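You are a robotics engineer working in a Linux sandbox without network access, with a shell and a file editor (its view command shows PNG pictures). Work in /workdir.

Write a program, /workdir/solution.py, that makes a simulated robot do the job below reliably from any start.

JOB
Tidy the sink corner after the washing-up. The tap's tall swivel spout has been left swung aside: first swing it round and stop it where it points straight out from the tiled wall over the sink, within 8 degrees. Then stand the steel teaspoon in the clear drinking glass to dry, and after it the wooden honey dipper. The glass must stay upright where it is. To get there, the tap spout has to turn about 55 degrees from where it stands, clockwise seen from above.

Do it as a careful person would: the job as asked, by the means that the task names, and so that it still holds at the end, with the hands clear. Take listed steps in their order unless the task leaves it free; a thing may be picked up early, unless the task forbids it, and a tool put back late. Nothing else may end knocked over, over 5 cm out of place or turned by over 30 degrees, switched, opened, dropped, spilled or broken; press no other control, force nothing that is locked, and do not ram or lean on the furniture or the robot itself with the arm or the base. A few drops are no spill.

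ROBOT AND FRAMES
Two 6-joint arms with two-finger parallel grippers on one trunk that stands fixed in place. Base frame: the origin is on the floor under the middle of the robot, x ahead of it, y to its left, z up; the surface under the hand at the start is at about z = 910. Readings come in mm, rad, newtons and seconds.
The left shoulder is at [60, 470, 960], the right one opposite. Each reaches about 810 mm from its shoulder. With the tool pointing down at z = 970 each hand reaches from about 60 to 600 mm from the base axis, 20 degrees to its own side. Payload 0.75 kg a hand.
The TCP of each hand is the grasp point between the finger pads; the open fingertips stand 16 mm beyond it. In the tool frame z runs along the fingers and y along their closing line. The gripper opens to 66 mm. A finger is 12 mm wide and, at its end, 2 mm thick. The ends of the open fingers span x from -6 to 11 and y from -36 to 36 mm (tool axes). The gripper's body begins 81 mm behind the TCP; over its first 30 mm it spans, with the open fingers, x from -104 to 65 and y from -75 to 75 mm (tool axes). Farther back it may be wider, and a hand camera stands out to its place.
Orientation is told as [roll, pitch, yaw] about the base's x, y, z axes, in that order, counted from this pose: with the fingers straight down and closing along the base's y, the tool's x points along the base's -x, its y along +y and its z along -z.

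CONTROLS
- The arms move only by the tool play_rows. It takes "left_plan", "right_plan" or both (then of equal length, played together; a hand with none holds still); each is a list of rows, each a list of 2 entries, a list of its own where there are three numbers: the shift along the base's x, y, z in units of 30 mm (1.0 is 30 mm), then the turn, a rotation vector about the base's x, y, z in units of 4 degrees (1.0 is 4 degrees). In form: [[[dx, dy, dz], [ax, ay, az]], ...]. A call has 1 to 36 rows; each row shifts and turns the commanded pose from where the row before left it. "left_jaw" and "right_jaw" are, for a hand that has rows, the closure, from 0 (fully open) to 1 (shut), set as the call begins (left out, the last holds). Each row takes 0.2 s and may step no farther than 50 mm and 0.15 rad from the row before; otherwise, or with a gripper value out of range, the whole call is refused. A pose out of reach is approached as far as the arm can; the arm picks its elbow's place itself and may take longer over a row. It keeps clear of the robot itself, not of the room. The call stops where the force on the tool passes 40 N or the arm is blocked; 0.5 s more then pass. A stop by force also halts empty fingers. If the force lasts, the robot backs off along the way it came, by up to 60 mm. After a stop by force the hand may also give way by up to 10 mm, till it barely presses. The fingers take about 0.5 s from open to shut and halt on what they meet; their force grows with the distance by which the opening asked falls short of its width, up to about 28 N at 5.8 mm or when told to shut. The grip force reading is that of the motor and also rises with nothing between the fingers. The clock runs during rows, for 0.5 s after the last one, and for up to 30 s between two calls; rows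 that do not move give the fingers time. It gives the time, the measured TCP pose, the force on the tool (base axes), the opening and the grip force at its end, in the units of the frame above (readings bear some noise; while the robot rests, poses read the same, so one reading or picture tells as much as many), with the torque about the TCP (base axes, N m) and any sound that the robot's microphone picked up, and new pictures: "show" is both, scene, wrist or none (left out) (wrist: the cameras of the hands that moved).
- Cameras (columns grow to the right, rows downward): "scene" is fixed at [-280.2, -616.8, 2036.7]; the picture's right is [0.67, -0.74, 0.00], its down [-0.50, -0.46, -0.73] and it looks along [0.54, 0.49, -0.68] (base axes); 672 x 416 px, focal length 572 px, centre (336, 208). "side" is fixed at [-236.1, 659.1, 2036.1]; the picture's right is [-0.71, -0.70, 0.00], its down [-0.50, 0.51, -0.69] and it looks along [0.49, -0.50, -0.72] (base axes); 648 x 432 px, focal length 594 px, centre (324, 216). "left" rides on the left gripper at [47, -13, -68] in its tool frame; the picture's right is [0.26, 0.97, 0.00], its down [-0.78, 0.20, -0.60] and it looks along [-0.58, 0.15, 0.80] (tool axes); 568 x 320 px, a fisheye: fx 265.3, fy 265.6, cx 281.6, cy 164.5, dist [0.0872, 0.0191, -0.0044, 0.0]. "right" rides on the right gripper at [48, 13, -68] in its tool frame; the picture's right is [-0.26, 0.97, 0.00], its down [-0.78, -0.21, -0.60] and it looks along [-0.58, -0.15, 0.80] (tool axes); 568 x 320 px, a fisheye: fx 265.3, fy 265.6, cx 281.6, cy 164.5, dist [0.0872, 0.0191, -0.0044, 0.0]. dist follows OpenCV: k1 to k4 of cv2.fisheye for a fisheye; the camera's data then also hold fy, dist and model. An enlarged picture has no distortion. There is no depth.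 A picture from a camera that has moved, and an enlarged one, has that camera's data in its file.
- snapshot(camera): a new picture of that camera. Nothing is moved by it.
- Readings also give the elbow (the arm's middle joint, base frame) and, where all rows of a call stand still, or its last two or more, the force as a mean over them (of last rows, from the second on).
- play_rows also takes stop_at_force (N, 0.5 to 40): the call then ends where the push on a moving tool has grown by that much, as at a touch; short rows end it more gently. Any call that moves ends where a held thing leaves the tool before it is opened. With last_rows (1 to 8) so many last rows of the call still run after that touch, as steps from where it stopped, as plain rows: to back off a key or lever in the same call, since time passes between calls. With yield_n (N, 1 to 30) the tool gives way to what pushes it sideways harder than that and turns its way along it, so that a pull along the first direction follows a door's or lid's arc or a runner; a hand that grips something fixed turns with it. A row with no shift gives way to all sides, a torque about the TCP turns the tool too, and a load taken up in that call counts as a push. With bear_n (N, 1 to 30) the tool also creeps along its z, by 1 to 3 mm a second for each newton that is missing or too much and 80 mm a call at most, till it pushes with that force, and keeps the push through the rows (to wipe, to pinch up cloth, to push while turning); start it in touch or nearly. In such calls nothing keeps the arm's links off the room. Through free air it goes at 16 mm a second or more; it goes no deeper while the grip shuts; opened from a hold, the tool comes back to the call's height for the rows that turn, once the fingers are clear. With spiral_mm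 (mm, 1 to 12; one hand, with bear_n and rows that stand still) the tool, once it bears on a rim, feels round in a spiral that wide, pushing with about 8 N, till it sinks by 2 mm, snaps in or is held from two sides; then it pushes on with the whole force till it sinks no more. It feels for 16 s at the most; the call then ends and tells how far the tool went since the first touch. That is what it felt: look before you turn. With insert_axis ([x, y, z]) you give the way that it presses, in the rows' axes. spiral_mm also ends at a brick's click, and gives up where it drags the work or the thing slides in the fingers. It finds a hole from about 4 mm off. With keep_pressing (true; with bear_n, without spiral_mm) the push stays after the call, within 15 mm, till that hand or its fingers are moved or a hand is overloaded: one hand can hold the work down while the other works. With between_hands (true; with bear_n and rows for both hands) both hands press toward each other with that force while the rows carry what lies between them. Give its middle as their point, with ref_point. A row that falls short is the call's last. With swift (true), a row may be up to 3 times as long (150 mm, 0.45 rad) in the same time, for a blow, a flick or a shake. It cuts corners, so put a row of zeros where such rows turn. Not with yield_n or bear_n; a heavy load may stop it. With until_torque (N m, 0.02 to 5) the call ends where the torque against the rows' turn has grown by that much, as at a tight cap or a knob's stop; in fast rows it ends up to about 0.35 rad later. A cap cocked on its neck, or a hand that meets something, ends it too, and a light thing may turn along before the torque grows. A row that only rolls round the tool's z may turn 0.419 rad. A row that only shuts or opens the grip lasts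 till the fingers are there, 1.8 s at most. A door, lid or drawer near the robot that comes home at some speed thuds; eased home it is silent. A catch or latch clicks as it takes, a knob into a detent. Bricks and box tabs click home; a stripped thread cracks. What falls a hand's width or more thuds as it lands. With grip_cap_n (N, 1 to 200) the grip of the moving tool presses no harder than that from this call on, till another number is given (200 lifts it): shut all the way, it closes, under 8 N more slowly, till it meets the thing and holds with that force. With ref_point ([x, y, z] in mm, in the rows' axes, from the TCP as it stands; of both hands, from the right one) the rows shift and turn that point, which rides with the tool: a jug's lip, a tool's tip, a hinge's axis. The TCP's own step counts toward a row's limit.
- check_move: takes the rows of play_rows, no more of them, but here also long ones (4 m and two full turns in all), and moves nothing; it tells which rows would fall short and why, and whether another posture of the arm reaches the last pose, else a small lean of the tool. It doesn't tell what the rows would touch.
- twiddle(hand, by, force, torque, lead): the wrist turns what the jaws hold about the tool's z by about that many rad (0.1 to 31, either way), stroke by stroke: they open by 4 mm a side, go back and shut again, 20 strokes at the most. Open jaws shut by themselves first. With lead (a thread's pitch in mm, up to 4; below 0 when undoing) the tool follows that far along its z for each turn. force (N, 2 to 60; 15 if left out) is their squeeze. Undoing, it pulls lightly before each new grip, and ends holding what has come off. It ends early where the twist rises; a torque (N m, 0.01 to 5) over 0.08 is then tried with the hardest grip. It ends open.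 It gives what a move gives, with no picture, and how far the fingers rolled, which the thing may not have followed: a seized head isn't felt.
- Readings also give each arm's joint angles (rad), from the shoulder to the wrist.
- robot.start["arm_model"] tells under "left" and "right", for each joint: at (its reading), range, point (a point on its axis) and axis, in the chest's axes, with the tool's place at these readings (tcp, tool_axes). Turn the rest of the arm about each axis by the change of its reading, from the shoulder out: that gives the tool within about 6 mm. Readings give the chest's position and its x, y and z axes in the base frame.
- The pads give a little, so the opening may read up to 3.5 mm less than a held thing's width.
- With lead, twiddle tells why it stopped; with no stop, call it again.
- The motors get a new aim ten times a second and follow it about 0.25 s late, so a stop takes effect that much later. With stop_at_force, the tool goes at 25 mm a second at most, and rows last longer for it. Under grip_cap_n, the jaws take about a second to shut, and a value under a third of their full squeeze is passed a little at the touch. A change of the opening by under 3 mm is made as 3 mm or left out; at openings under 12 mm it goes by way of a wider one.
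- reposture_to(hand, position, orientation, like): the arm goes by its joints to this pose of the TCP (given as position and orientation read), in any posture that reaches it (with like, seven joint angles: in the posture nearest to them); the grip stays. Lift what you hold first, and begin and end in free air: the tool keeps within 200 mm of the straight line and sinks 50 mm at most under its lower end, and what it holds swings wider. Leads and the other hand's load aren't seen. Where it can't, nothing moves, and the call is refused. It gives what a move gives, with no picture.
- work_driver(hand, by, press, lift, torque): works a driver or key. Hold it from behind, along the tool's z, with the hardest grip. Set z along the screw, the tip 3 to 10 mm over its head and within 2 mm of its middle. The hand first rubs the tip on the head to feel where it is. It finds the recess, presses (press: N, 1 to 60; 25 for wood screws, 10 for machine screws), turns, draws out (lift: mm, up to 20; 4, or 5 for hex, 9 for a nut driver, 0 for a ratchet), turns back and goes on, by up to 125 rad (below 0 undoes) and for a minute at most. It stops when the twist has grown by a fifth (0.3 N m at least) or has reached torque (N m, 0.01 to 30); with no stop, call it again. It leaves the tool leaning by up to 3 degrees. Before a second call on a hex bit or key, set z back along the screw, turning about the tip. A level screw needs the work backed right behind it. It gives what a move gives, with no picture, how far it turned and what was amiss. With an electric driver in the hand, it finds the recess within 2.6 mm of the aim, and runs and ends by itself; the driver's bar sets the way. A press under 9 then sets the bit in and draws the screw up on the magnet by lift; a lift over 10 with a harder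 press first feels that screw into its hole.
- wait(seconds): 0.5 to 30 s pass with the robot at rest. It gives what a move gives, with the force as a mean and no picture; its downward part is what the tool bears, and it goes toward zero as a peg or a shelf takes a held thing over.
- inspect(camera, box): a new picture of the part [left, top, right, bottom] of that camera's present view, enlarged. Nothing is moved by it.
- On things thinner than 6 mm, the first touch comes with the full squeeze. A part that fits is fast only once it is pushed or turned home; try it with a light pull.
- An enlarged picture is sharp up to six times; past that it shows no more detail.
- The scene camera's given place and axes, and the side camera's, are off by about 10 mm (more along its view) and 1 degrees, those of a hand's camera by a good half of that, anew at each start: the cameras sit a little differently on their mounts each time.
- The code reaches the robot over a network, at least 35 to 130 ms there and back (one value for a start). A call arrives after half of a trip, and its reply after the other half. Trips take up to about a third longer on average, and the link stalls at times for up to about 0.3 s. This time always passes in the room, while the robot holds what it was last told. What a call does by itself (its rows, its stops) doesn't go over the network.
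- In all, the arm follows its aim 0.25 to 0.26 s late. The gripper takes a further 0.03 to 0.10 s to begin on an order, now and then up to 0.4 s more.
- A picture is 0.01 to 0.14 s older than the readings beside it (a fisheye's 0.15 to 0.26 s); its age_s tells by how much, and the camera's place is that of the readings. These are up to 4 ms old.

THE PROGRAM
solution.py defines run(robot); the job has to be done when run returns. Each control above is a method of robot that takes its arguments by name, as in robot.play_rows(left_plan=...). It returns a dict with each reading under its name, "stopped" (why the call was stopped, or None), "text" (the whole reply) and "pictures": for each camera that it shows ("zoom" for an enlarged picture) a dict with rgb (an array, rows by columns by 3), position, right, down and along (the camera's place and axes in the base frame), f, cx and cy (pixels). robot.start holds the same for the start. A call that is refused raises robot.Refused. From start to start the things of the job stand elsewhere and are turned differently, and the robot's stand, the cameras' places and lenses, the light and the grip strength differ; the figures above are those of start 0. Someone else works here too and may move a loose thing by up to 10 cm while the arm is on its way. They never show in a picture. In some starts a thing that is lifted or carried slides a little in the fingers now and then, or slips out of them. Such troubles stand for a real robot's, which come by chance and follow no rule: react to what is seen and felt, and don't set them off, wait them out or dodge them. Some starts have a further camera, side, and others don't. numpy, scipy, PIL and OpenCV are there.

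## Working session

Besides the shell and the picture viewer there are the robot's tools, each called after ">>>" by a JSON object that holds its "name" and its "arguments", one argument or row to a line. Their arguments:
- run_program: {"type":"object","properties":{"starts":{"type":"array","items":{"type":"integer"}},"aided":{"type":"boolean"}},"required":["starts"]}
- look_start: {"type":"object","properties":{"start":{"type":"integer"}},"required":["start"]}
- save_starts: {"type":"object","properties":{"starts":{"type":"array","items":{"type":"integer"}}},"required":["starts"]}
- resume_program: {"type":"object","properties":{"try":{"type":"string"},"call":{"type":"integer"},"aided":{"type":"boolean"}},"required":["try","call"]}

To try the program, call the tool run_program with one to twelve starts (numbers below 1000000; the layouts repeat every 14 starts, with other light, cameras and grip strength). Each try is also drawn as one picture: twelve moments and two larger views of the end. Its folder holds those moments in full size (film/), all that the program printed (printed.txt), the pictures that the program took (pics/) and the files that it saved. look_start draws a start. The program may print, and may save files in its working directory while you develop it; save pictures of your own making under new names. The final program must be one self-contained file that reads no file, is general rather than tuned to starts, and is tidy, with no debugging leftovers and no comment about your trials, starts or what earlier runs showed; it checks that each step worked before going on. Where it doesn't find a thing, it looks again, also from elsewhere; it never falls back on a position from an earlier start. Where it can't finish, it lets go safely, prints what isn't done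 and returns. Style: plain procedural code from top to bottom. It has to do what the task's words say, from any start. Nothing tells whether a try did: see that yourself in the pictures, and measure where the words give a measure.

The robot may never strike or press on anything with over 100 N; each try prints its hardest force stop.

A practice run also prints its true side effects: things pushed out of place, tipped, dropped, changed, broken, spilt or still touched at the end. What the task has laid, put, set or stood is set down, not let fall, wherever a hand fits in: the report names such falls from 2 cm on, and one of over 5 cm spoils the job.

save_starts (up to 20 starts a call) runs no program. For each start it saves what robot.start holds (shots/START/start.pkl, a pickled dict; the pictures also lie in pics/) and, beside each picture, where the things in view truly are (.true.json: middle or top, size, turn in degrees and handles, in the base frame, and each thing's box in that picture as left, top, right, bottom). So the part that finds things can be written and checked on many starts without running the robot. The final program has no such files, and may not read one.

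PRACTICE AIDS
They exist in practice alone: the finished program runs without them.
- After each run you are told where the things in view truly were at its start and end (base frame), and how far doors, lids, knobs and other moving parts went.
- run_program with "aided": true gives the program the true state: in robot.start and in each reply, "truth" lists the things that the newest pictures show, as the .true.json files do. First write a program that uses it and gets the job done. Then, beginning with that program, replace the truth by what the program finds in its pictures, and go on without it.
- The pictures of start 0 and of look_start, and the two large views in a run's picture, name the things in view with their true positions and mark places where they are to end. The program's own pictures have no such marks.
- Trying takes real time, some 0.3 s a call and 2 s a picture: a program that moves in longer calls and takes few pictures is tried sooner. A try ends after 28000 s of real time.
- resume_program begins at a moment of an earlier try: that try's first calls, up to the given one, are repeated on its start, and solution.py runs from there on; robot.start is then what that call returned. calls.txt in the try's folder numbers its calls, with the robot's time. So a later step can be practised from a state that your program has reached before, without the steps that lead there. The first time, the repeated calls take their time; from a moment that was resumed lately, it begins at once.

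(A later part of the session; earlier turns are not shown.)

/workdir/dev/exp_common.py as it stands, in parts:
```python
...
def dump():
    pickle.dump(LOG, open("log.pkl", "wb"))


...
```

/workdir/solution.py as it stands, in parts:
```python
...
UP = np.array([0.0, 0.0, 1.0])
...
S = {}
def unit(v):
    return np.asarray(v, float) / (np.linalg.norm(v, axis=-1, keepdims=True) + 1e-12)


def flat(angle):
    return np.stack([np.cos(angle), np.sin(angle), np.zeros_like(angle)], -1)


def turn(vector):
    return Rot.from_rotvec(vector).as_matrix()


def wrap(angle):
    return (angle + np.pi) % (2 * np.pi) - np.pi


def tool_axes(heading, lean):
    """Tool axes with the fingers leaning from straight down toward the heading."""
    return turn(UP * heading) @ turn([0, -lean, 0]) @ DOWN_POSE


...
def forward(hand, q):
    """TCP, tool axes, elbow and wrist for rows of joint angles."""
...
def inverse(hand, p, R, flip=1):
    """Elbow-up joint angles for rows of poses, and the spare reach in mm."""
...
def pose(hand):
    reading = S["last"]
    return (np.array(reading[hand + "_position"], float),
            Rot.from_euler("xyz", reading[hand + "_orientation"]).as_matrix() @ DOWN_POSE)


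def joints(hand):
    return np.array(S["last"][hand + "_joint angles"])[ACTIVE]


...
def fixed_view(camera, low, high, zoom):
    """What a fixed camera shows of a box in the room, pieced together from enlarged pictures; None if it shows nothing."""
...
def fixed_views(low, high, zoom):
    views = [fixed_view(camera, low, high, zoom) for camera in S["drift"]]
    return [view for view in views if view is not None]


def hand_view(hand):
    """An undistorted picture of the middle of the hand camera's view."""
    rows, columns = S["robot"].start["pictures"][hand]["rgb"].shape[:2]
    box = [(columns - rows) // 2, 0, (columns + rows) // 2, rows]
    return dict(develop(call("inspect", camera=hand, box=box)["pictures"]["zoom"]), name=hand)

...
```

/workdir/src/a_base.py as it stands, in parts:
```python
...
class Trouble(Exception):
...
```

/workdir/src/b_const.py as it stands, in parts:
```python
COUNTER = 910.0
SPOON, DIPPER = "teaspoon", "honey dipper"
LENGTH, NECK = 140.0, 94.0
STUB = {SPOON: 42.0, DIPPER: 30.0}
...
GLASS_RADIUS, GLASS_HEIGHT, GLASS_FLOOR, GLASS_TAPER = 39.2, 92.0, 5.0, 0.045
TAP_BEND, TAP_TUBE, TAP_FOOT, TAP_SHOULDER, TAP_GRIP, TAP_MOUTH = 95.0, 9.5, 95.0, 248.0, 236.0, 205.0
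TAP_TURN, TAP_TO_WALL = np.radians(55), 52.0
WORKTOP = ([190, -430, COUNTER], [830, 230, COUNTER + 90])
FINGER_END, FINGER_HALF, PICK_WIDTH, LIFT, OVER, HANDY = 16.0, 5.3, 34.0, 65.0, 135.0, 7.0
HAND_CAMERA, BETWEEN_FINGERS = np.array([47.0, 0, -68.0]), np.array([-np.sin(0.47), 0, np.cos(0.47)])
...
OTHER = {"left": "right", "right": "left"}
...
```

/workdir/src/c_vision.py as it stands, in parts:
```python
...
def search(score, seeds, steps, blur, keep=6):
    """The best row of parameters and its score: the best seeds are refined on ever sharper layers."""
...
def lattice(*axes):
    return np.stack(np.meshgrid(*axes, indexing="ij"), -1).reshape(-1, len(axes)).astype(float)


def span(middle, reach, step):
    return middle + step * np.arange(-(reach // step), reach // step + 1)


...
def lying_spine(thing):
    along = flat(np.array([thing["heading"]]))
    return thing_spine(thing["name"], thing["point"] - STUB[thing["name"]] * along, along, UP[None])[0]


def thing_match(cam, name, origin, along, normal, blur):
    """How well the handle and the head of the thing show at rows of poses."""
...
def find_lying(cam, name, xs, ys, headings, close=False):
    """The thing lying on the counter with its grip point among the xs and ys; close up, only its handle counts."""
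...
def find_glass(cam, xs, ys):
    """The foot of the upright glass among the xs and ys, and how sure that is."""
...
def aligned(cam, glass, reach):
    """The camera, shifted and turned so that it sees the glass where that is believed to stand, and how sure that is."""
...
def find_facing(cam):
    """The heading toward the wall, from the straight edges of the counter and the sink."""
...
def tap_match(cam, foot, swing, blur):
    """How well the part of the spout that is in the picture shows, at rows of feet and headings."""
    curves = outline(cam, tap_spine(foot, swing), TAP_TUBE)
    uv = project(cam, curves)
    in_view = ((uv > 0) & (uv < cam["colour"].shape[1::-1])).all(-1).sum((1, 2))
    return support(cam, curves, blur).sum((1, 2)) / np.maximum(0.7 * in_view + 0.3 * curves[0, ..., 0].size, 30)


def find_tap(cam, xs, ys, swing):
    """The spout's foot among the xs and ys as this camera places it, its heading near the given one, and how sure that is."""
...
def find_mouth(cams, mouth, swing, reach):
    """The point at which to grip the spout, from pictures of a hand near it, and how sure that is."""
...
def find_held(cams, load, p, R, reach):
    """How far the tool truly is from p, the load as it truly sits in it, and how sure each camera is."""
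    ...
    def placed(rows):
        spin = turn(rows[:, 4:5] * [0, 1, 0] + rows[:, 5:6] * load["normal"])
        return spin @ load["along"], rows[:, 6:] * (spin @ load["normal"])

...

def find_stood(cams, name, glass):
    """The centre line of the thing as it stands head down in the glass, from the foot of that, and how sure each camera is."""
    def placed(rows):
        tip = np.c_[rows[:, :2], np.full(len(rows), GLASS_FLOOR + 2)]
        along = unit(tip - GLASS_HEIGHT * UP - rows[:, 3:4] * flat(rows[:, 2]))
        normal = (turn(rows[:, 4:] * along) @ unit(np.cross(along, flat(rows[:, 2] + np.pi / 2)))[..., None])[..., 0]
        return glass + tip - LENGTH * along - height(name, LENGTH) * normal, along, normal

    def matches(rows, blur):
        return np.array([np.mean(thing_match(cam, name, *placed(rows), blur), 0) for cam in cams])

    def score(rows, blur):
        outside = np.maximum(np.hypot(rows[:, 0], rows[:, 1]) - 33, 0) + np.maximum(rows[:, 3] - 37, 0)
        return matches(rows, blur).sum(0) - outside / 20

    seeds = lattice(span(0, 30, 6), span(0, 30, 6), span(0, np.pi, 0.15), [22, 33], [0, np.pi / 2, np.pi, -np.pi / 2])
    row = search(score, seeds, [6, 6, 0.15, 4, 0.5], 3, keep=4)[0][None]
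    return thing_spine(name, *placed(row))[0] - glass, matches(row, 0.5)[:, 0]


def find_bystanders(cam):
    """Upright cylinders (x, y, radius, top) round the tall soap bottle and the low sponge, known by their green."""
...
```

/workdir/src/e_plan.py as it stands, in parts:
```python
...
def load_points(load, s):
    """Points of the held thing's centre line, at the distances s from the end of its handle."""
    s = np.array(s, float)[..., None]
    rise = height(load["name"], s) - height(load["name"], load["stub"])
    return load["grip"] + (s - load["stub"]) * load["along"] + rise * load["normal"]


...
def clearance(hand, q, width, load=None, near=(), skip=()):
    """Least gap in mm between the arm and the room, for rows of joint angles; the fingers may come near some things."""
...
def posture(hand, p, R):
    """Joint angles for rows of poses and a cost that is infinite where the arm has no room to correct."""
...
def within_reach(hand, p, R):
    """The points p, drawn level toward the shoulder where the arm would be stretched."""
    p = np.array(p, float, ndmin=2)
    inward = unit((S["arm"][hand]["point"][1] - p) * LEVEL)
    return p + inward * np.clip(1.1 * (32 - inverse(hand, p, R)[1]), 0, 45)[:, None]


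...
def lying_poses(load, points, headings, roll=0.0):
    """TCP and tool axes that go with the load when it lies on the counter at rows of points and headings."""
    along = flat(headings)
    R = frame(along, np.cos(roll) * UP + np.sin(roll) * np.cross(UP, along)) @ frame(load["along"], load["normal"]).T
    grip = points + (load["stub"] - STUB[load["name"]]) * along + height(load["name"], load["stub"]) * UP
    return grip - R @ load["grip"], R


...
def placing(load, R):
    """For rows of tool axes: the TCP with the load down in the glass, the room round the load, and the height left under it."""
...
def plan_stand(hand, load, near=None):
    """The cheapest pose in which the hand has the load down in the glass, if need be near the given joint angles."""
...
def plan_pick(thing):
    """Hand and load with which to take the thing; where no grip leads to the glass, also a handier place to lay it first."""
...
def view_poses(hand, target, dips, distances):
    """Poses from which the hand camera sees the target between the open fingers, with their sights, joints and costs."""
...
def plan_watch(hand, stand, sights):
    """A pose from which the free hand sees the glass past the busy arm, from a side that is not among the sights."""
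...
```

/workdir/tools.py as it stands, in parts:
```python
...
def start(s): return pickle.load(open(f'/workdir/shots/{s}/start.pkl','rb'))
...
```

View /workdir/pics/m.png

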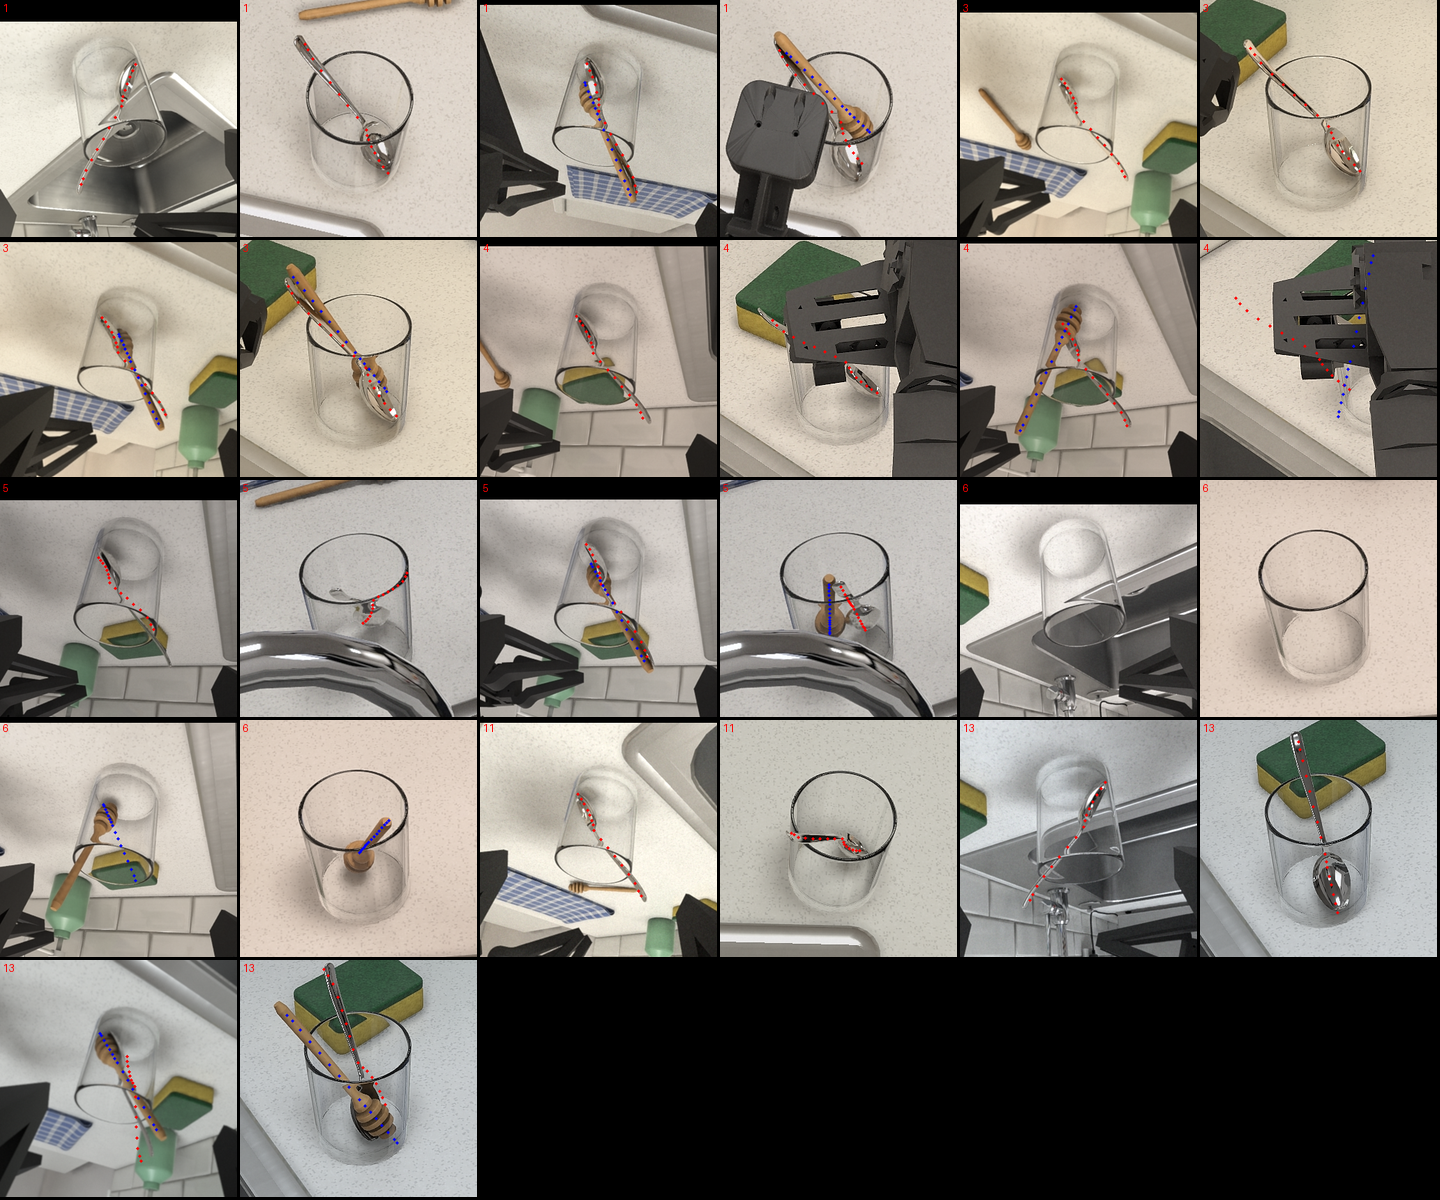

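```bash
cd /workdir && python - <<'EOF'
p='/workdir/src/c_vision.py'; s=open(p).read()
s=s.replace('''        return np.array([np.mean(thing_match(cam, name, *placed(rows), blur), 0) for cam in cams])
''','''        pose, values = placed(rows), []
        for cam in cams:
            before = np.mean(thing_match(earlier[cam["name"]], name, *pose, blur), 0) if cam["name"] in earlier else 0.15
            values.append(np.mean(thing_match(cam, name, *pose, blur), 0) - np.maximum(before, 0))
        return np.array(values)
''').replace("def find_stood(cams, name, glass):","def find_stood(cams, earlier, name, glass):").replace("pose, values = placed(rows), []","place, values = placed(rows), []").replace("name, *pose, blur)","name, *place, blur)")
s=s.replace('''"""The centre line of the thing as it stands head down in the glass, from the foot of that, and how sure each camera is."""''','''"""The centre line of the thing in the glass, from the foot of that, and how much better it shows than in earlier pictures."""''')
open(p,'w').write(s)
EOF
cat > src/f_move.py <<'EOF'


def holds(hand):
    return 3 < S["last"][hand + "_width"] < 16


def play(hand, p, R, **args):
    """Play the steps between the given poses; returns why the arm stopped, if it did."""
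    shifts = np.diff(p, axis=0) / 30
    turns = Rot.from_matrix(R[1:] @ R[:-1].transpose(0, 2, 1)).as_rotvec() / np.radians(4)
    held = holds(hand)
    stopped = call("play_rows", **{hand + "_plan": [[a.tolist(), b.tolist()] for a, b in zip(shifts, turns)]}, **args)["stopped"]
    if held and not holds(hand):
        raise Trouble("the %s hand lost what it held" % hand)
    return stopped


def eased(n):
    t = np.linspace(0, 1, n + 1)
    return 0.5 * t + 0.25 * (1 - np.cos(np.pi * t))


def shift(hand, by, spin=np.zeros(3), step=15.0):
    t = eased(int(np.clip(np.ceil(max(np.linalg.norm(by) / step, np.linalg.norm(spin) / 0.07)), 1, 36)))[:, None]
    return play(hand, t * by, turn(t * spin))


def slide(hand, p, R, within=3.0, tries=3, step=15.0):
    """Go straight to a pose, and make up for what the soft joints leave over."""
    stops = 0
    for _ in range(tries):
        here, axes = pose(hand)
        spin = Rot.from_matrix(R @ axes.T).as_rotvec()
        if np.linalg.norm(p - here) < within and np.linalg.norm(spin) < 0.035:
            break
        stopped = shift(hand, p - here, spin, step)
        stops += bool(stopped)
        if stops > 1:
            raise Trouble("the %s arm was stopped: %s" % (hand, stopped))


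def jaws(hand, width, rows=3, cap=200):
    call("play_rows", grip_cap_n=cap, **{hand + "_plan": [[[0, 0, 0], [0, 0, 0]]] * rows, hand + "_jaw": float(1 - width / 66)})


def route(hand, goal, load):
    """Joint angles to pass on the way to the goal, as directly as the room allows."""
    ends = np.array([joints(hand), goal])
    room = dict(width=S["last"][hand + "_width"], load=load, skip=(load["name"],) if load else ())
    end_gaps = clearance(hand, ends, **room)
    p, R = forward(hand, ends)[:2]
    inward = unit((S["arm"][hand]["point"][1] - p) * LEVEL)
    vias = [[None], [None]]
    for k in (0, 1):
        for up, back in ((50, 20), (100, 50), (0, 80), (150, 110), (60, 170), (200, 200)):
            q, cost = posture(hand, within_reach(hand, p[k] + up * UP + back * inward[k], R[k]), R[k])
            if np.isfinite(cost[0]) and np.abs(q[0] - ends[k]).max() < 1.3:
                vias[k].append(q[0])
    ways = [np.array([q for q in (ends[0], a, b, goal) if q is not None]) for a in vias[0] for b in vias[1]]
    ways.sort(key=lambda way: np.abs(np.diff(way[:, :3], axis=0)).sum() + 0.1 * len(way))
    margins = []
    for way in ways:
        q = np.concatenate([np.linspace(a, b, 25) for a, b in zip(way, way[1:])])
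        need = np.minimum((end_gaps - 2 + 0.15 * cdist(forward(hand, q)[0], p)).min(1), 32)
        margins.append((clearance(hand, q, **room) - need).min())
        if margins[-1] >= 0:
            return way
    if max(margins) < -15:
        raise Trouble("no clear way for the %s arm" % hand)
    return ways[np.argmax(margins)]


def travel(hand, p, R, load=None):
    """Go to a pose by the joints, clear of the room."""
    goal, stops = inverse(hand, p, R)[0][0], 0
    for _ in range(5):
        way = route(hand, goal, load)
        q = way[:1]
        for a, b in zip(way, way[1:]):
            tcp, axes = forward(hand, np.linspace(a, b, 21))[:2]
            longest = np.linalg.norm(np.diff(tcp, axis=0), axis=1).max() / (22 if load else 34)
            widest = Rot.from_matrix(axes[1:] @ axes[:-1].transpose(0, 2, 1)).magnitude().max() / 0.1
            n = int(np.ceil(max(20 * longest, 20 * widest, np.abs(b - a).max() / 0.14, 1)))
            q = np.r_[q, a + eased(n)[1:, None] * (b - a)]
        stopped = play(hand, *forward(hand, q[:37])[:2])
        stops += bool(stopped)
        if stops > 1:
            raise Trouble("the %s arm was stopped: %s" % (hand, stopped))
        if np.linalg.norm(pose(hand)[0] - p) < 40 and np.abs(joints(hand) - goal).max() < 0.4:
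            return slide(hand, p, R, within=6, tries=1)
    raise Trouble("the %s arm did not get where it was sent" % hand)


def rise(hand, by):
    p, R = pose(hand)
    slide(hand, within_reach(hand, p + by * UP, R)[0], R, within=10, tries=2, step=12)


def touch_down(hand, expected):
    """Lower the fingertips until they stop following."""
    heights = [pose(hand)[0][2]]
    while heights[-1] > expected - 25 and len(heights) < 32:
        stopped = shift(hand, -3 * UP)
        heights.append(pose(hand)[0][2])
        if heights[-1] < expected + 16 and (stopped or len(heights) > 3 and heights[-3] - heights[-1] < 1.2):
            return
    raise Trouble("the fingers did not find the counter")


def park(back=0.0):
    """Take both hands to where they began, or that much nearer to the robot; the lower one goes first."""
    for hand in sorted(OTHER, key=lambda hand: pose(hand)[0][2]):
        p, R = S["home"][hand]
        p = p - [back, 0, 0]
        if np.linalg.norm(pose(hand)[0] - p) > 25:
            travel(hand, p, R)
        if S["last"][hand + "_width"] < 60:
            jaws(hand, 66)
EOF
cat > src/g_job.py <<'EOF'


def looks(low, high, zoom):
    """Sets of pictures of a box in the room: from the fixed cameras, again with the arms drawn back, then from the hands."""
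    yield fixed_views(low, high, zoom)
    park(back=130)
    yield fixed_views(low, high, zoom)
    middle, size = np.mean([low, high], 0), np.subtract(high, low)
    for x, y in ((-0.25, 0), (0.1, 0), (-0.25, -0.28), (0.1, -0.28), (-0.25, 0.28), (0.1, 0.28)):
        target = middle + size * [x, y, 0]
        hand = "left" if target[1] > 0 else "right"
        p, R, _, _, cost = view_poses(hand, target, (20, 40, 55, 70), np.arange(380.0, 660, 45))
        cost += np.where((p[:, 2] > COUNTER + 210) & (p[:, 0] < 420), 0, np.inf)
        if np.isfinite(cost.min()):
            travel(hand, p[cost.argmin()], R[cost.argmin()])
            yield [hand_view(hand)]


def tap_box(foot):
    return foot + [-230, -230, 70], foot + [50, 230, 370]


def locate_tap():
    """Find the wall and the spout; returns the spout's foot as each fixed camera places it."""
    S["facing"] = np.mean([find_facing(cam) for cam in fixed_views([190, -450, COUNTER], [850, 600, COUNTER], 1)])
    swing = S["facing"] + np.pi + TAP_TURN
    for cams in looks([560, -500, COUNTER + 70], [900, 550, COUNTER + 370], 1):
        found = {}
        for cam in cams:
            foot, heading, sure = find_tap(cam, span(780, 130, 6), span(25, 525, 6), swing)
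            close = fixed_view(cam["name"], *tap_box(foot), 2) if cam["name"] in S["drift"] else None
            if close is not None:
                foot, heading, sure = find_tap(close, span(foot[0], 30, 6), span(foot[1], 30, 6), swing)
            if sure > 0.4:
                found[cam["name"]] = foot, heading, sure
        if found:
            best = max(found.values(), key=lambda fit: fit[2])[0]
            found = {camera: fit for camera, fit in found.items() if np.linalg.norm(fit[0] - best) < 110}
            feet, headings, _ = zip(*found.values())
            foot = np.mean(feet, 0) * LEVEL + COUNTER * UP
            S.update(tap=(foot, np.mean(headings)), wall=foot @ flat(S["facing"]) + TAP_TO_WALL)
            return {camera: fit[0] - S["drift"][camera] for camera, fit in found.items() if camera in S["drift"]}
    raise Trouble("the tap was not found")


def spout_error():
    """How far the spout stands from straight out, by the fixed cameras and by how far the hand has led it."""
    foot, led = S["tap"]
    seen = []
    for camera, own_foot in S["feet"].items():
        cam, own_foot = fixed_view(camera, *tap_box(foot), 2), own_foot + S["drift"][camera]
        row, sure = search(lambda rows, blur: tap_match(cam, np.tile(own_foot, (len(rows), 1)), rows[:, 0], blur),
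                           lattice(span(S["facing"] + np.pi, 1.3, 0.03)), [0.03], 2, keep=2)
        if sure > 0.38:
            seen.append(row[0])
    if not seen or abs(np.mean(seen) - led) < 0.1:
        seen.append(led)
    S["tap"] = foot, np.mean(seen)
    return np.mean(seen) - S["facing"] - np.pi


def lead_spout():
    """Take the spout gently by its mouth and lead it round to straight out."""
    foot, swing = S["tap"]
    hand = "left" if foot[1] > 0 else "right"
    mouth = foot + 2 * TAP_BEND * flat(swing) + TAP_GRIP * UP
    out = mouth - S["arm"][hand]["point"][1]
    by = S["facing"] + np.pi - swing
    R = tool_axes(np.arctan2(out[1], out[0]) - 0.15 * by, np.radians(68))
    travel(hand, mouth - 120 * R[:, 2], R)
    try:
        far = hand_view(hand)
        mouth, sure = find_mouth([far], mouth, swing, 54)
        if sure > 0.25:
            slide(hand, mouth - 55 * R[:, 2], R)
            mouth, sure = find_mouth([far, hand_view(hand)], mouth, swing, 22)
        if sure <= 0.25:
            raise Trouble("the hand did not find the spout")
        slide(hand, mouth + 4 * R[:, 2], R)
        jaws(hand, 0, rows=6, cap=10)
        if not 12 < S["last"][hand + "_width"] < 30:
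            raise Trouble("the fingers missed the spout")
        first = pose(hand)[0]
        t = eased(int(4 + 22 * min(abs(by), 1.4)))
        play(hand, 2 * TAP_BEND * flat(swing + t * by), turn(0.3 * by * t[:, None] * UP))
        arm = 2 * TAP_BEND * flat(swing) + pose(hand)[0] - first
        S["tap"] = foot, swing + wrap(np.arctan2(arm[1], arm[0]) - swing)
    finally:
        jaws(hand, 66)
        p, R = pose(hand)
        slide(hand, p - 90 * R[:, 2], R, within=15, tries=2)


def turn_tap():
    S["feet"] = locate_tap()
    for _ in range(4):
        try:
            lead_spout()
        except Trouble as trouble:
            print("Trying again:", trouble)
        park()
        if abs(spout_error()) < np.radians(4):
            return
    if abs(S["tap"][1] - S["facing"] - np.pi) > np.radians(7):
        raise Trouble("the spout could not be set straight")


def place_glass(cams):
    """Find the glass, and bring the fixed cameras that see it to agree on its place."""
    fits = [(cam, *find_glass(cam, span(500, 310, 5), span(-100, 330, 5))) for cam in cams]
    best = max(fits, key=lambda fit: fit[2], default=(None, None, 0))
    if best[2] < 0.5:
        return False
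    fits = [fit for fit in fits if fit[2] > 0.5 and np.linalg.norm(fit[1] - best[1]) < 100]
    S["glass"] = np.mean([fit[1] for fit in fits], 0)
    S["posts"]["glass"] = [(*S["glass"][:2], GLASS_RADIUS + 1, COUNTER + GLASS_HEIGHT)]
    if S["stood"] is not None:
        S["posts"]["stood"] = [(x, y, 5, z) for x, y, z in S["glass"] + S["stood"] if z > COUNTER + GLASS_HEIGHT]
    for cam, glass, _ in fits:
        cam["position"] += S["glass"] - glass
        if cam["name"] in S["drift"]:
            S["drift"][cam["name"]] += S["glass"] - glass
    return True


def survey(name, shun=None):
    """Find the glass, the named thing and what stands round them; a sighting at the shunned point counts only from a hand."""
    glass = thing = None
    for cams in looks(*WORKTOP, 3):
        glass = glass or place_glass(cams)
        bystanders = max((find_bystanders(cam) for cam in cams), key=len, default=[])
        if len(bystanders) > len(S["posts"].get("bystanders", [])) - 3:
            S["posts"]["bystanders"] = bystanders
        for other in (SPOON, DIPPER) if name == SPOON else (DIPPER,):
            fits = [dict(find_lying(cam, other, span(490, 290, 5), span(-100, 320, 5), span(0, np.pi, 0.1)), cam=cam) for cam in cams]
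            fits = [fit for fit in fits if fit["sure"] > SURE[other] and not (
                other == name and shun is not None and fit["cam"]["name"] in S["drift"] and np.linalg.norm(fit["point"] - shun) < 15)]
            if fits:
                fit = max(fits, key=lambda fit: fit["sure"])
                S["posts"][other] = [(x, y, 14, COUNTER + 24) for x, y, _ in lying_spine(fit)[::3]]
                thing = fit if other == name else thing
        if glass and thing:
            return thing
    raise Trouble("the %s was not found" % (name if glass else "glass"))


def sight(hand, thing, reach, close):
    """The thing as the hand's camera sees it near where it was seen before, or None."""
    x, y, _ = thing["point"]
    step = 2 if close else 3
    seen = find_lying(hand_view(hand), thing["name"], span(x, reach, step), span(y, reach, step), span(thing["heading"], 0.36, 0.06), close)
    return seen if seen["sure"] > (0.28 if close else 0.35) else None


def look_over(thing, plan):
    """Bring the hand over the thing and return it as seen from there, or None."""
    hand = plan["hand"]
    p, R = lying_poses(plan["load"], thing["point"], thing["heading"], plan["roll"])
    middle = lying_spine(thing)[6]
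    angle, distance = lattice([0.3, 0.45, 0.6, 0.75], [200, 230, 260]).T
    places = middle - (HAND_CAMERA + distance[:, None] * np.c_[-np.sin(angle), 0 * angle, np.cos(angle)]) @ R.T
    places = within_reach(hand, places, R)
    q, cost = posture(hand, places, np.tile(R, (len(places), 1, 1)))
    cost = np.minimum(cost, 9) + ((angle - 0.45) / 0.2) ** 2 + (distance - 200) / 40
    cost += np.clip(45 - clearance(hand, q, 66), 0, None) / 5
    travel(hand, places[cost.argmin()], R)
    return sight(hand, thing, 66, False)


def take(thing, plan):
    """Pinch the handle, with the fingertips down on the counter, and lift the thing."""
    hand, load = plan["hand"], plan["load"]
    p, R = lying_poses(load, thing["point"], thing["heading"], plan["roll"])
    jaws(hand, PICK_WIDTH + 8)
    travel(hand, p + 45 * UP, R)
    for _ in range(3):
        slide(hand, p + 24 * UP, R)
        thing = sight(hand, thing, 24, True)
        if thing is None:
            raise Trouble("the %s is not under the fingers" % load["name"])
        before, (p, R) = p, lying_poses(load, thing["point"], thing["heading"], plan["roll"])
        if np.linalg.norm(p - before) < 8:
            break
    jaws(hand, PICK_WIDTH)
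    slide(hand, p + 16 * UP, R, within=2)
    touch_down(hand, p[2] + PICK_WIDTH / 2 * abs(np.sin(plan["roll"])))
    if plan["roll"]:
        jaws(hand, 16)
        touch_down(hand, pose(hand)[0][2])
    jaws(hand, 0, rows=4)
    if not holds(hand):
        raise Trouble("the fingers missed the " + load["name"])
    S["taken"][hand] = load, *pose(hand)
    rise(hand, LIFT)
    S["posts"].pop(load["name"], None)


def lay_down(hand, load, p, R):
    """Lay the held thing on the counter, where that pose of the tool has it, and lift the hand off."""
    travel(hand, within_reach(hand, p + 50 * UP, R)[0], R, load)
    slide(hand, p + 22 * UP, R, step=8)
    touch_down(hand, p[2])
    jaws(hand, PICK_WIDTH)
    rise(hand, LIFT)


def glass_views(eye, reach):
    """Pictures of the glass from the fixed cameras and the watching hand, each brought to agree on its place."""
    cams = fixed_views(S["glass"] - [85, 85, 10], S["glass"] + [85, 85, 290 if reach > 20 else 230], 4) + [hand_view(eye)]
    fits = [aligned(cam, S["glass"], 60 if cam["name"] == eye else 24) for cam in cams]
    return [cam for cam, _, sure in fits if sure > 0.48]


def measure(hand, stand, state, reach):
    """Update the tool's offset and the load from pictures, with the other hand watching from a side that is still lacking."""
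    eye, rim = OTHER[hand], S["glass"] + GLASS_HEIGHT * UP
    cams, sights = [], [unit(rim - S["robot"].start["pictures"]["scene"]["position"])]
    for again in range(3):
        if again or not state["watched"]:
            travel(eye, *plan_watch(eye, stand, sights))
            state["watched"] = True
        fresh = glass_views(eye, reach)
        cams = fresh + [cam for cam in cams if cam["name"] == eye]
        sights.append(unit(rim - pose(eye)[0] - pose(eye)[1] @ HAND_CAMERA))
        if not cams:
            continue
        p, R = pose(hand)
        offset, load, sure = find_held(cams, state["load"], p + state["offset"], R, reach)
        good = np.array([unit(rim - cam["position"]) for cam, value in zip(cams, sure) if value > 0.36])
        if len(good) and (reach < 20 or np.abs(good @ good.T).min() < 0.88):
            state.update(offset=state["offset"] + offset, load=load)
            if reach > 20:
                state["earlier"] = {cam["name"]: cam for cam in fresh}
            return
    raise Trouble("the %s could not be seen over the glass" % state["load"]["name"])


def stand_in_glass(hand, load):
    """Lower the held thing into the glass by sight, stage by stage, and let go; returns whether it is seen standing there."""
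    state = {"load": load, "offset": np.zeros(3), "watched": False}
    stand = plan_stand(hand, load, joints(hand) if False else None)
    for _ in range(3):
        if not np.isfinite(stand["cost"]):
            raise Trouble("the %s cannot be stood in the glass with this grip" % load["name"])
        R = stand["R"]
        travel(hand, stand["low"] + OVER * UP - state["offset"], R, state["load"])
        measure(hand, stand, state, 42)
        hanging = pose(hand)[1] @ unit(load_points(state["load"], LENGTH) - load["grip"])
        if hanging @ stand["hanging"] > np.cos(0.14):
            break
        stand = plan_stand(hand, state["load"], joints(hand))

    def miss(stage):
        return placing(state["load"], pose(hand)[1][None])[0][0] + stage * UP - state["offset"] - pose(hand)[0]

    slide(hand, pose(hand)[0] + miss(OVER) * LEVEL, R)
    for stage in (GLASS_HEIGHT + 8, 45, 0):
        while miss(stage)[2] < -30:
            slide(hand, pose(hand)[0] + miss(stage) * LEVEL - 22 * UP, R, tries=1, step=6)
        for _ in range(3):
            slide(hand, pose(hand)[0] + miss(stage), R, within=2, step=5)
            measure(hand, stand, state, 12)
            if np.linalg.norm(miss(stage) * [1, 1, 0.6]) < 4:
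                break
    if np.linalg.norm(miss(0)) > 14:
        raise Trouble("the %s does not go down into the glass" % load["name"])
    jaws(hand, PICK_WIDTH, rows=5)
    slide(hand, pose(hand)[0] - 50 * R[:, 2] + 30 * UP, R, within=15, tries=2, step=10)
    S["posts"]["leaning"] = [(*S["glass"][:2], GLASS_RADIUS + 25, COUNTER + 135)]
    travel(hand, *S["home"][hand])
    del S["posts"]["leaning"]
    spine, sure = find_stood(glass_views(OTHER[hand], 0), state["earlier"], load["name"], S["glass"])
    if sure.max() > 0.25 and load["name"] == SPOON:
        S["stood"] = spine
    return sure.max() > 0.25


def recover():
    """Get the hands clear and parked; a thing that is still held is laid back where it was taken."""
    for hand in OTHER:
        if holds(hand) and hand in S["taken"]:
            load, p, R = S["taken"][hand]
            if clearance(hand, joints(hand), 8, load, skip=("arm", load["name"]))[0] < 20:
                rise(hand, 110)
            lay_down(hand, load, p, R)
        elif clearance(hand, joints(hand), PICK_WIDTH, skip=("arm", "tap"))[0] < 20:
            jaws(hand, PICK_WIDTH)
            rise(hand, LIFT)
    park()


def put_in_glass(name):
    doubted = shun = None
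    trusted = False
    for _ in range(10):
        try:
            thing = survey(name, shun)
            if doubted and np.linalg.norm(thing["point"] - doubted[0]) < 8:
                if doubted[1] is None:
                    shun = doubted[0]
                else:
                    trusted = True
                    for drift in S["drift"].values():
                        drift += doubted[1] - doubted[0]
                thing = survey(name, shun)
            park()
            doubted, plan = None, plan_pick(thing)
            seen = look_over(thing, plan)
            if seen is None or np.linalg.norm(seen["point"] - thing["point"]) > (40 if trusted else 20):
                doubted = thing["point"], seen and seen["point"]
                raise Trouble("the %s is not where it was seen" % name)
            take(seen, plan)
            if plan["lay"]:
                point, heading = plan["lay"]
                lay_down(plan["hand"], plan["load"], *lying_poses(plan["load"], point + seen["point"] - thing["point"], heading))
            elif stand_in_glass(plan["hand"], plan["load"]):
                return park()
        except Trouble as trouble:
            print("Trying again:", trouble)
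        recover()
    raise Trouble("too many tries with the " + name)


def run(robot):
    setup(robot)
    steps = ["swing the spout straight out", "stand the teaspoon in the glass", "stand the honey dipper in the glass"]
    try:
        turn_tap()
        steps.pop(0)
        for name in (SPOON, DIPPER):
            put_in_glass(name)
            steps.pop(0)
        print("Done.")
    except (Trouble, robot.Refused) as trouble:
        print("Gave up:", trouble)
        print("Not done:", "; ".join(steps))
EOF
sed -i 's/^LEAN = /SURE = {SPOON: 0.42, DIPPER: 0.5}\nLEAN = /' src/b_const.py
sed -i 's/plan_stand(hand, load, joints(hand) if False else None)/plan_stand(hand, load)/' src/g_job.py
cat > src/z_debug.py <<'EOF'


# ---------------------------------------------------------------- debugging only
import pickle as _pk, traceback as _tb, time as _time
np.set_printoptions(precision=1, suppress=True, linewidth=220)
_N, _T, _LOG, _K = [], {}, [], [0]
NO_SIDE = False


def _note(*a):
    _N.append("%5.0f #%d " % (S["last"]["time_s"], _K[0]) + " ".join(("%.2f" % x if isinstance(x, (float, np.floating)) else str(x)) for x in a))


_print = print
def print(*a):
    _note("PRINT", *a); _print(*a)


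def _slim(cam):
    d = {k: v for k, v in cam.items() if k not in ("layers", "colour", "rgb")}
    d["jpg"] = cv2.imencode(".jpg", np.clip(cam["rgb"], 0, 255).astype(np.uint8)[..., ::-1], [cv2.IMWRITE_JPEG_QUALITY, 93])[1]
    return d


def _keep(tag, cams, **more):
    _LOG.append(dict(tag=tag, t=S["last"]["time_s"], k=_K[0], cams=[_slim(c) for c in cams], T=dict(_T), glass=S["glass"], **more))


_call = call
def call(name, **args):
    r = _call(name, **args); _K[0] += 1
    for t in r.get("truth") or []:
        _T[t["name"]] = t
    if r.get("stopped"):
        _note("STOPPED", r["stopped"], [(h, r[h + "_force"], inverse(h, *pose(h))[1].round()) for h in OTHER if h + "_plan" in args])
    return r


def _wrap(name, after):
    f = globals()[name]
    def g(*a, **k):
        r = f(*a, **k)
        try:
            after(r, *a, **k)
        except Exception:
            _note("debug error", name, _tb.format_exc()[-300:])
        return r
    globals()[name] = g


def _true_point(n):
    if n not in _T: return np.zeros(3), 0
    h = np.radians(_T[n]["yaw"]); return np.array(_T[n]["centre"]) + (STUB[n] - 70) * flat(h), h
def _tv(n):
    if n not in _T or "tumbler" not in _T: return ""
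    return "true %s tilt %s yaw %s z %s glass %s" % (np.array(_T[n]["centre"]) - _T["tumbler"]["centre"] + [0, 0, 46], _T[n].get("tilt"), _T[n].get("yaw"), _T[n].get("foot_top_z"), _T["tumbler"]["centre"][:2])
def _lying(r, cam, n, xs, ys, hs, close=False):
    p, h = _true_point(n)
    _note("  lying", n[:3], cam["name"], "close" if close else "", "err", (r["point"] - p)[:2], "%.0f" % np.degrees(wrap(r["heading"] - h)), "sure", r["sure"])
    _keep("lying", [cam], r=r, close=close)
_wrap("find_lying", _lying)
_wrap("find_glass", lambda r, cam, *a: _note("  glass", cam["name"], (r[0] - _T.get("tumbler", {"centre": 0})["centre"])[:2], r[1]))
_wrap("find_tap", lambda r, cam, *a: _note("  tap", cam["name"], r[0], np.degrees(r[1]), r[2]))
def _mouth(r, cams, m, sw, reach):
    _note("  mouth", r[0] - (_T["tap spout"]["handles"][0] if _T else m), r[1]); _keep("mouth", cams[-1:], r=r, swing=sw)
_wrap("find_mouth", _mouth)
_wrap("lead_spout", lambda r: _note("led", np.degrees(S["tap"][1] - S["facing"]) - 180, "facing", np.degrees(S["facing"])))
_wrap("spout_error", lambda r: _note("SPOUT", np.degrees(r), "true", _T.get("tap spout", {}).get("now")))
_wrap("plan_pick", lambda r, th: _note("PLAN", th["name"], r["hand"], "cost", r["cost"], "tilt", np.degrees(r["load"]["tilt"]), "side", np.sign(r["load"]["along"][0]), "stub", r["load"]["stub"], "roll", r["roll"], "lay", r["lay"]))
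_wrap("touch_down", lambda r, hand, e: _note("  touch", pose(hand)[0][2] - e, S["last"][hand + "_force"]))
_wrap("jaws", lambda r, hand, w, **k: w == 0 and _note("  shut", S["last"][hand + "_width"], S["last"][hand + "_grip_force"]))
_wrap("aligned", lambda r, cam, *a: (_AL.append("%s %.2f" % (cam["name"], r[2])), r[2] <= 0.48 and _keep("unaligned", [cam], r=r[1:])))
_AL = []
def _held(r, cams, load, p, R, reach):
    tip = p + r[0] + R @ load_points(r[1], LENGTH) - S["glass"]; mid = p + r[0] + R @ load_points(r[1], 70) - S["glass"]
    _note("  held", _AL, "sure", np.round(r[2] * 100), "d", r[0], "stub", r[1]["stub"], "turn %.0f" % np.degrees(np.arccos(min(1, r[1]["along"] @ load["along"]))), "tip", tip, "mid", mid, _tv(load["name"])); _AL.clear()
    _keep("held", cams, r=r, load=load, p=p, R=R, reach=reach)
_wrap("find_held", _held)
def _stood(r, cams, earlier, n, g):
    d = r[0][0] - r[0][-1]
    _note("STOOD", _AL, np.round(r[1] * 100), "hd %.0f" % np.degrees(np.arctan2(-d[1], -d[0])), "mid", r[0][6], _tv(n)); _AL.clear()
    _keep("stood", cams, r=r, name=n, earlier={k: _slim(v) for k, v in earlier.items()})
_wrap("find_stood", _stood)
_wrap("lay_down", lambda r, hand, load, p, R: _note("LAID"))
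_setup = setup
def setup(robot):
    _setup(robot)
    for t in robot.start.get("truth") or []:
        _T[t["name"]] = t
    if NO_SIDE: S["drift"].pop("side", None)
_run = run
def run(robot):
    t0 = _time.time()
    try:
        _run(robot)
    except Exception:
        _note("CRASH", _tb.format_exc()); raise
    finally:
        _note("END real %.0f s" % (_time.time() - t0), _tv(SPOON), "|", _tv(DIPPER))
        open("notes.txt", "w").write("\n".join(_N) + "\n"); _pk.dump(_LOG, open("log.pkl", "wb"))
EOF
cat > build.sh <<'EOF'
#!/bin/sh
# build.sh [debug|noside]
cd /workdir
cat src/[a-y]_*.py > solution.py
if [ -n "$1" ]; then cat src/z_debug.py >> solution.py; fi
if [ "$1" = noside ]; then sed -i 's/^NO_SIDE = False/NO_SIDE = True/' solution.py; fi
python -c "import solution" && wc -l solution.py
rm -rf __pycache__
EOF
chmod +x build.sh && ./build.sh debug
```

```text
1300 solution.py
```

>>> {"name": "run_program", "arguments": {
  "starts": [0,1],
  "aided": true
}}

```text
start 0: the program ran to its end; ended at 268 s after 266 calls; force stops 0; side effects: none; picture: runs/008_start0/film.png
truly, at the start (base frame, mm): tap spout middle [733.0, 231.0, 1182.0], turned to 55.0 degrees (shut 0.0, open 60.0); teaspoon middle [283.0, -112.0, 917.0], turned -109.0 degrees; tumbler middle [438.0, -77.0, 956.0], turned -24.0 degrees; honey dipper middle [435.0, -266.0, 922.0], turned -173.0 degrees; tea towel middle [488.0, -423.0, 913.0], its own corners [[313.0, -321.0, 911.0], [316.0, -326.0, 913.0], [322.0, -324.0, 914.0], [327.0, -324.0, 916.0]], 27% lying open; mini oven timer dial middle [411.0, 733.0, 1004.0], turned to 0.0 degrees (shut 0.0, open 270.0)
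truly, at the end (base frame, mm): tap spout middle [700.0, 299.0, 1182.0], turned to -2.7 degrees (shut 0.0, open 60.0); teaspoon middle [449.0, -73.0, 977.0], turned -165.0 degrees; tumbler middle [438.0, -81.0, 956.0], turned -24.0 degrees; honey dipper middle [422.0, -81.0, 980.0], turned -30.0 degrees; tea towel middle [488.0, -423.0, 913.0], its own corners [[313.0, -321.0, 911.0], [316.0, -326.0, 913.0], [322.0, -324.0, 914.0], [327.0, -324.0, 916.0]], 27% lying open; mini oven timer dial middle [411.0, 733.0, 1004.0], turned to 0.0 degrees (shut 0.0, open 270.0)
truly, parts that move: tap spout turns from 0 (shut) to 60 (open) degrees: 55 at the start, -2.7 to 55.1 on the way, -2.7 at the end; mini oven timer dial turns from 0 (shut) to 270 (open) degrees: 0 at the start, 0 to 0 on the way, 0 at the end; tap lever turns from 0 (shut) to 40 (open) degrees: 0 at the start, 0 to 0 on the way, 0 at the end; washing-up liquid pump slides from 0 (shut) to 13 (open) mm: -0 at the start, -0 to -0 on the way, -0 at the end
Trying again: the honey dipper is not where it was seen
Done.

start 1: the program ran to its end; ended at 993 s after 884 calls; force stops 1, the hardest at 40 N; side effects: tumbler tipped; tumbler was pushed out of place; picture: runs/008_start1/film.png
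truly, at the start (base frame, mm): tap spout middle [733.0, 281.0, 1182.0], turned to 55.0 degrees (shut 0.0, open 60.0); teaspoon middle [264.0, 28.0, 917.0], turned -81.0 degrees; tumbler middle [358.0, 22.0, 956.0], turned 50.0 degrees; honey dipper middle [368.0, -120.0, 922.0], turned -158.0 degrees; tea towel middle [488.0, -373.0, 913.0], its own corners [[313.0, -271.0, 911.0], [316.0, -276.0, 913.0], [322.0, -274.0, 914.0], [327.0, -274.0, 916.0]], 27% lying open; mini oven temperature dial middle [411.0, 784.0, 1102.0], turned to 0.0 degrees (shut 0.0, open 270.0); mini oven timer dial middle [411.0, 784.0, 1004.0], turned to 0.0 degrees (shut 0.0, open 270.0)
truly, at the end (base frame, mm): tap spout middle [700.0, 346.0, 1182.0], turned to -1.0 degrees (shut 0.0, open 60.0); teaspoon middle [365.0, 91.0, 924.0], turned 159.0 degrees; tumbler middle [324.0, 101.0, 951.0], turned 82.0 degrees; honey dipper middle [379.0, -136.0, 922.0], turned -160.0 degrees; tea towel middle [488.0, -373.0, 913.0], its own corners [[313.0, -271.0, 911.0], [316.0, -276.0, 913.0], [322.0, -274.0, 914.0], [327.0, -274.0, 916.0]], 27% lying open; mini oven temperature dial middle [411.0, 784.0, 1102.0], turned to 0.0 degrees (shut 0.0, open 270.0); mini oven timer dial middle [411.0, 784.0, 1004.0], turned to 0.0 degrees (shut 0.0, open 270.0)
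truly, parts that move: tap spout turns from 0 (shut) to 60 (open) degrees: 55 at the start, -6.8 to 55 on the way, -1 at the end; mini oven temperature dial turns from 0 (shut) to 270 (open) degrees: 0 at the start, 0 to 0 on the way, 0 at the end; mini oven timer dial turns from 0 (shut) to 270 (open) degrees: 0 at the start, 0 to 0 on the way, 0 at the end; tap lever turns from 0 (shut) to 40 (open) degrees: 0 at the start, 0 to 0 on the way, 0 at the end; washing-up liquid pump slides from 0 (shut) to 13 (open) mm: -0 at the start, -0 to -0 on the way, -0 at the end
Trying again: the honey dipper is not where it was seen
Trying again: the honey dipper could not be seen over the glass
Trying again: the glass was not found
Trying again: the glass was not found
Trying again: the honey dipper could not be seen over the glass
Trying again: the honey dipper could not be seen over the glass
Trying again: the glass was not found
Trying again: the glass was not found
Trying again: the honey dipper could not be seen over the glass
Trying again: the glass was not found
Gave up: too many tries with the honey dipper
Not done: stand the honey dipper in the glass
```

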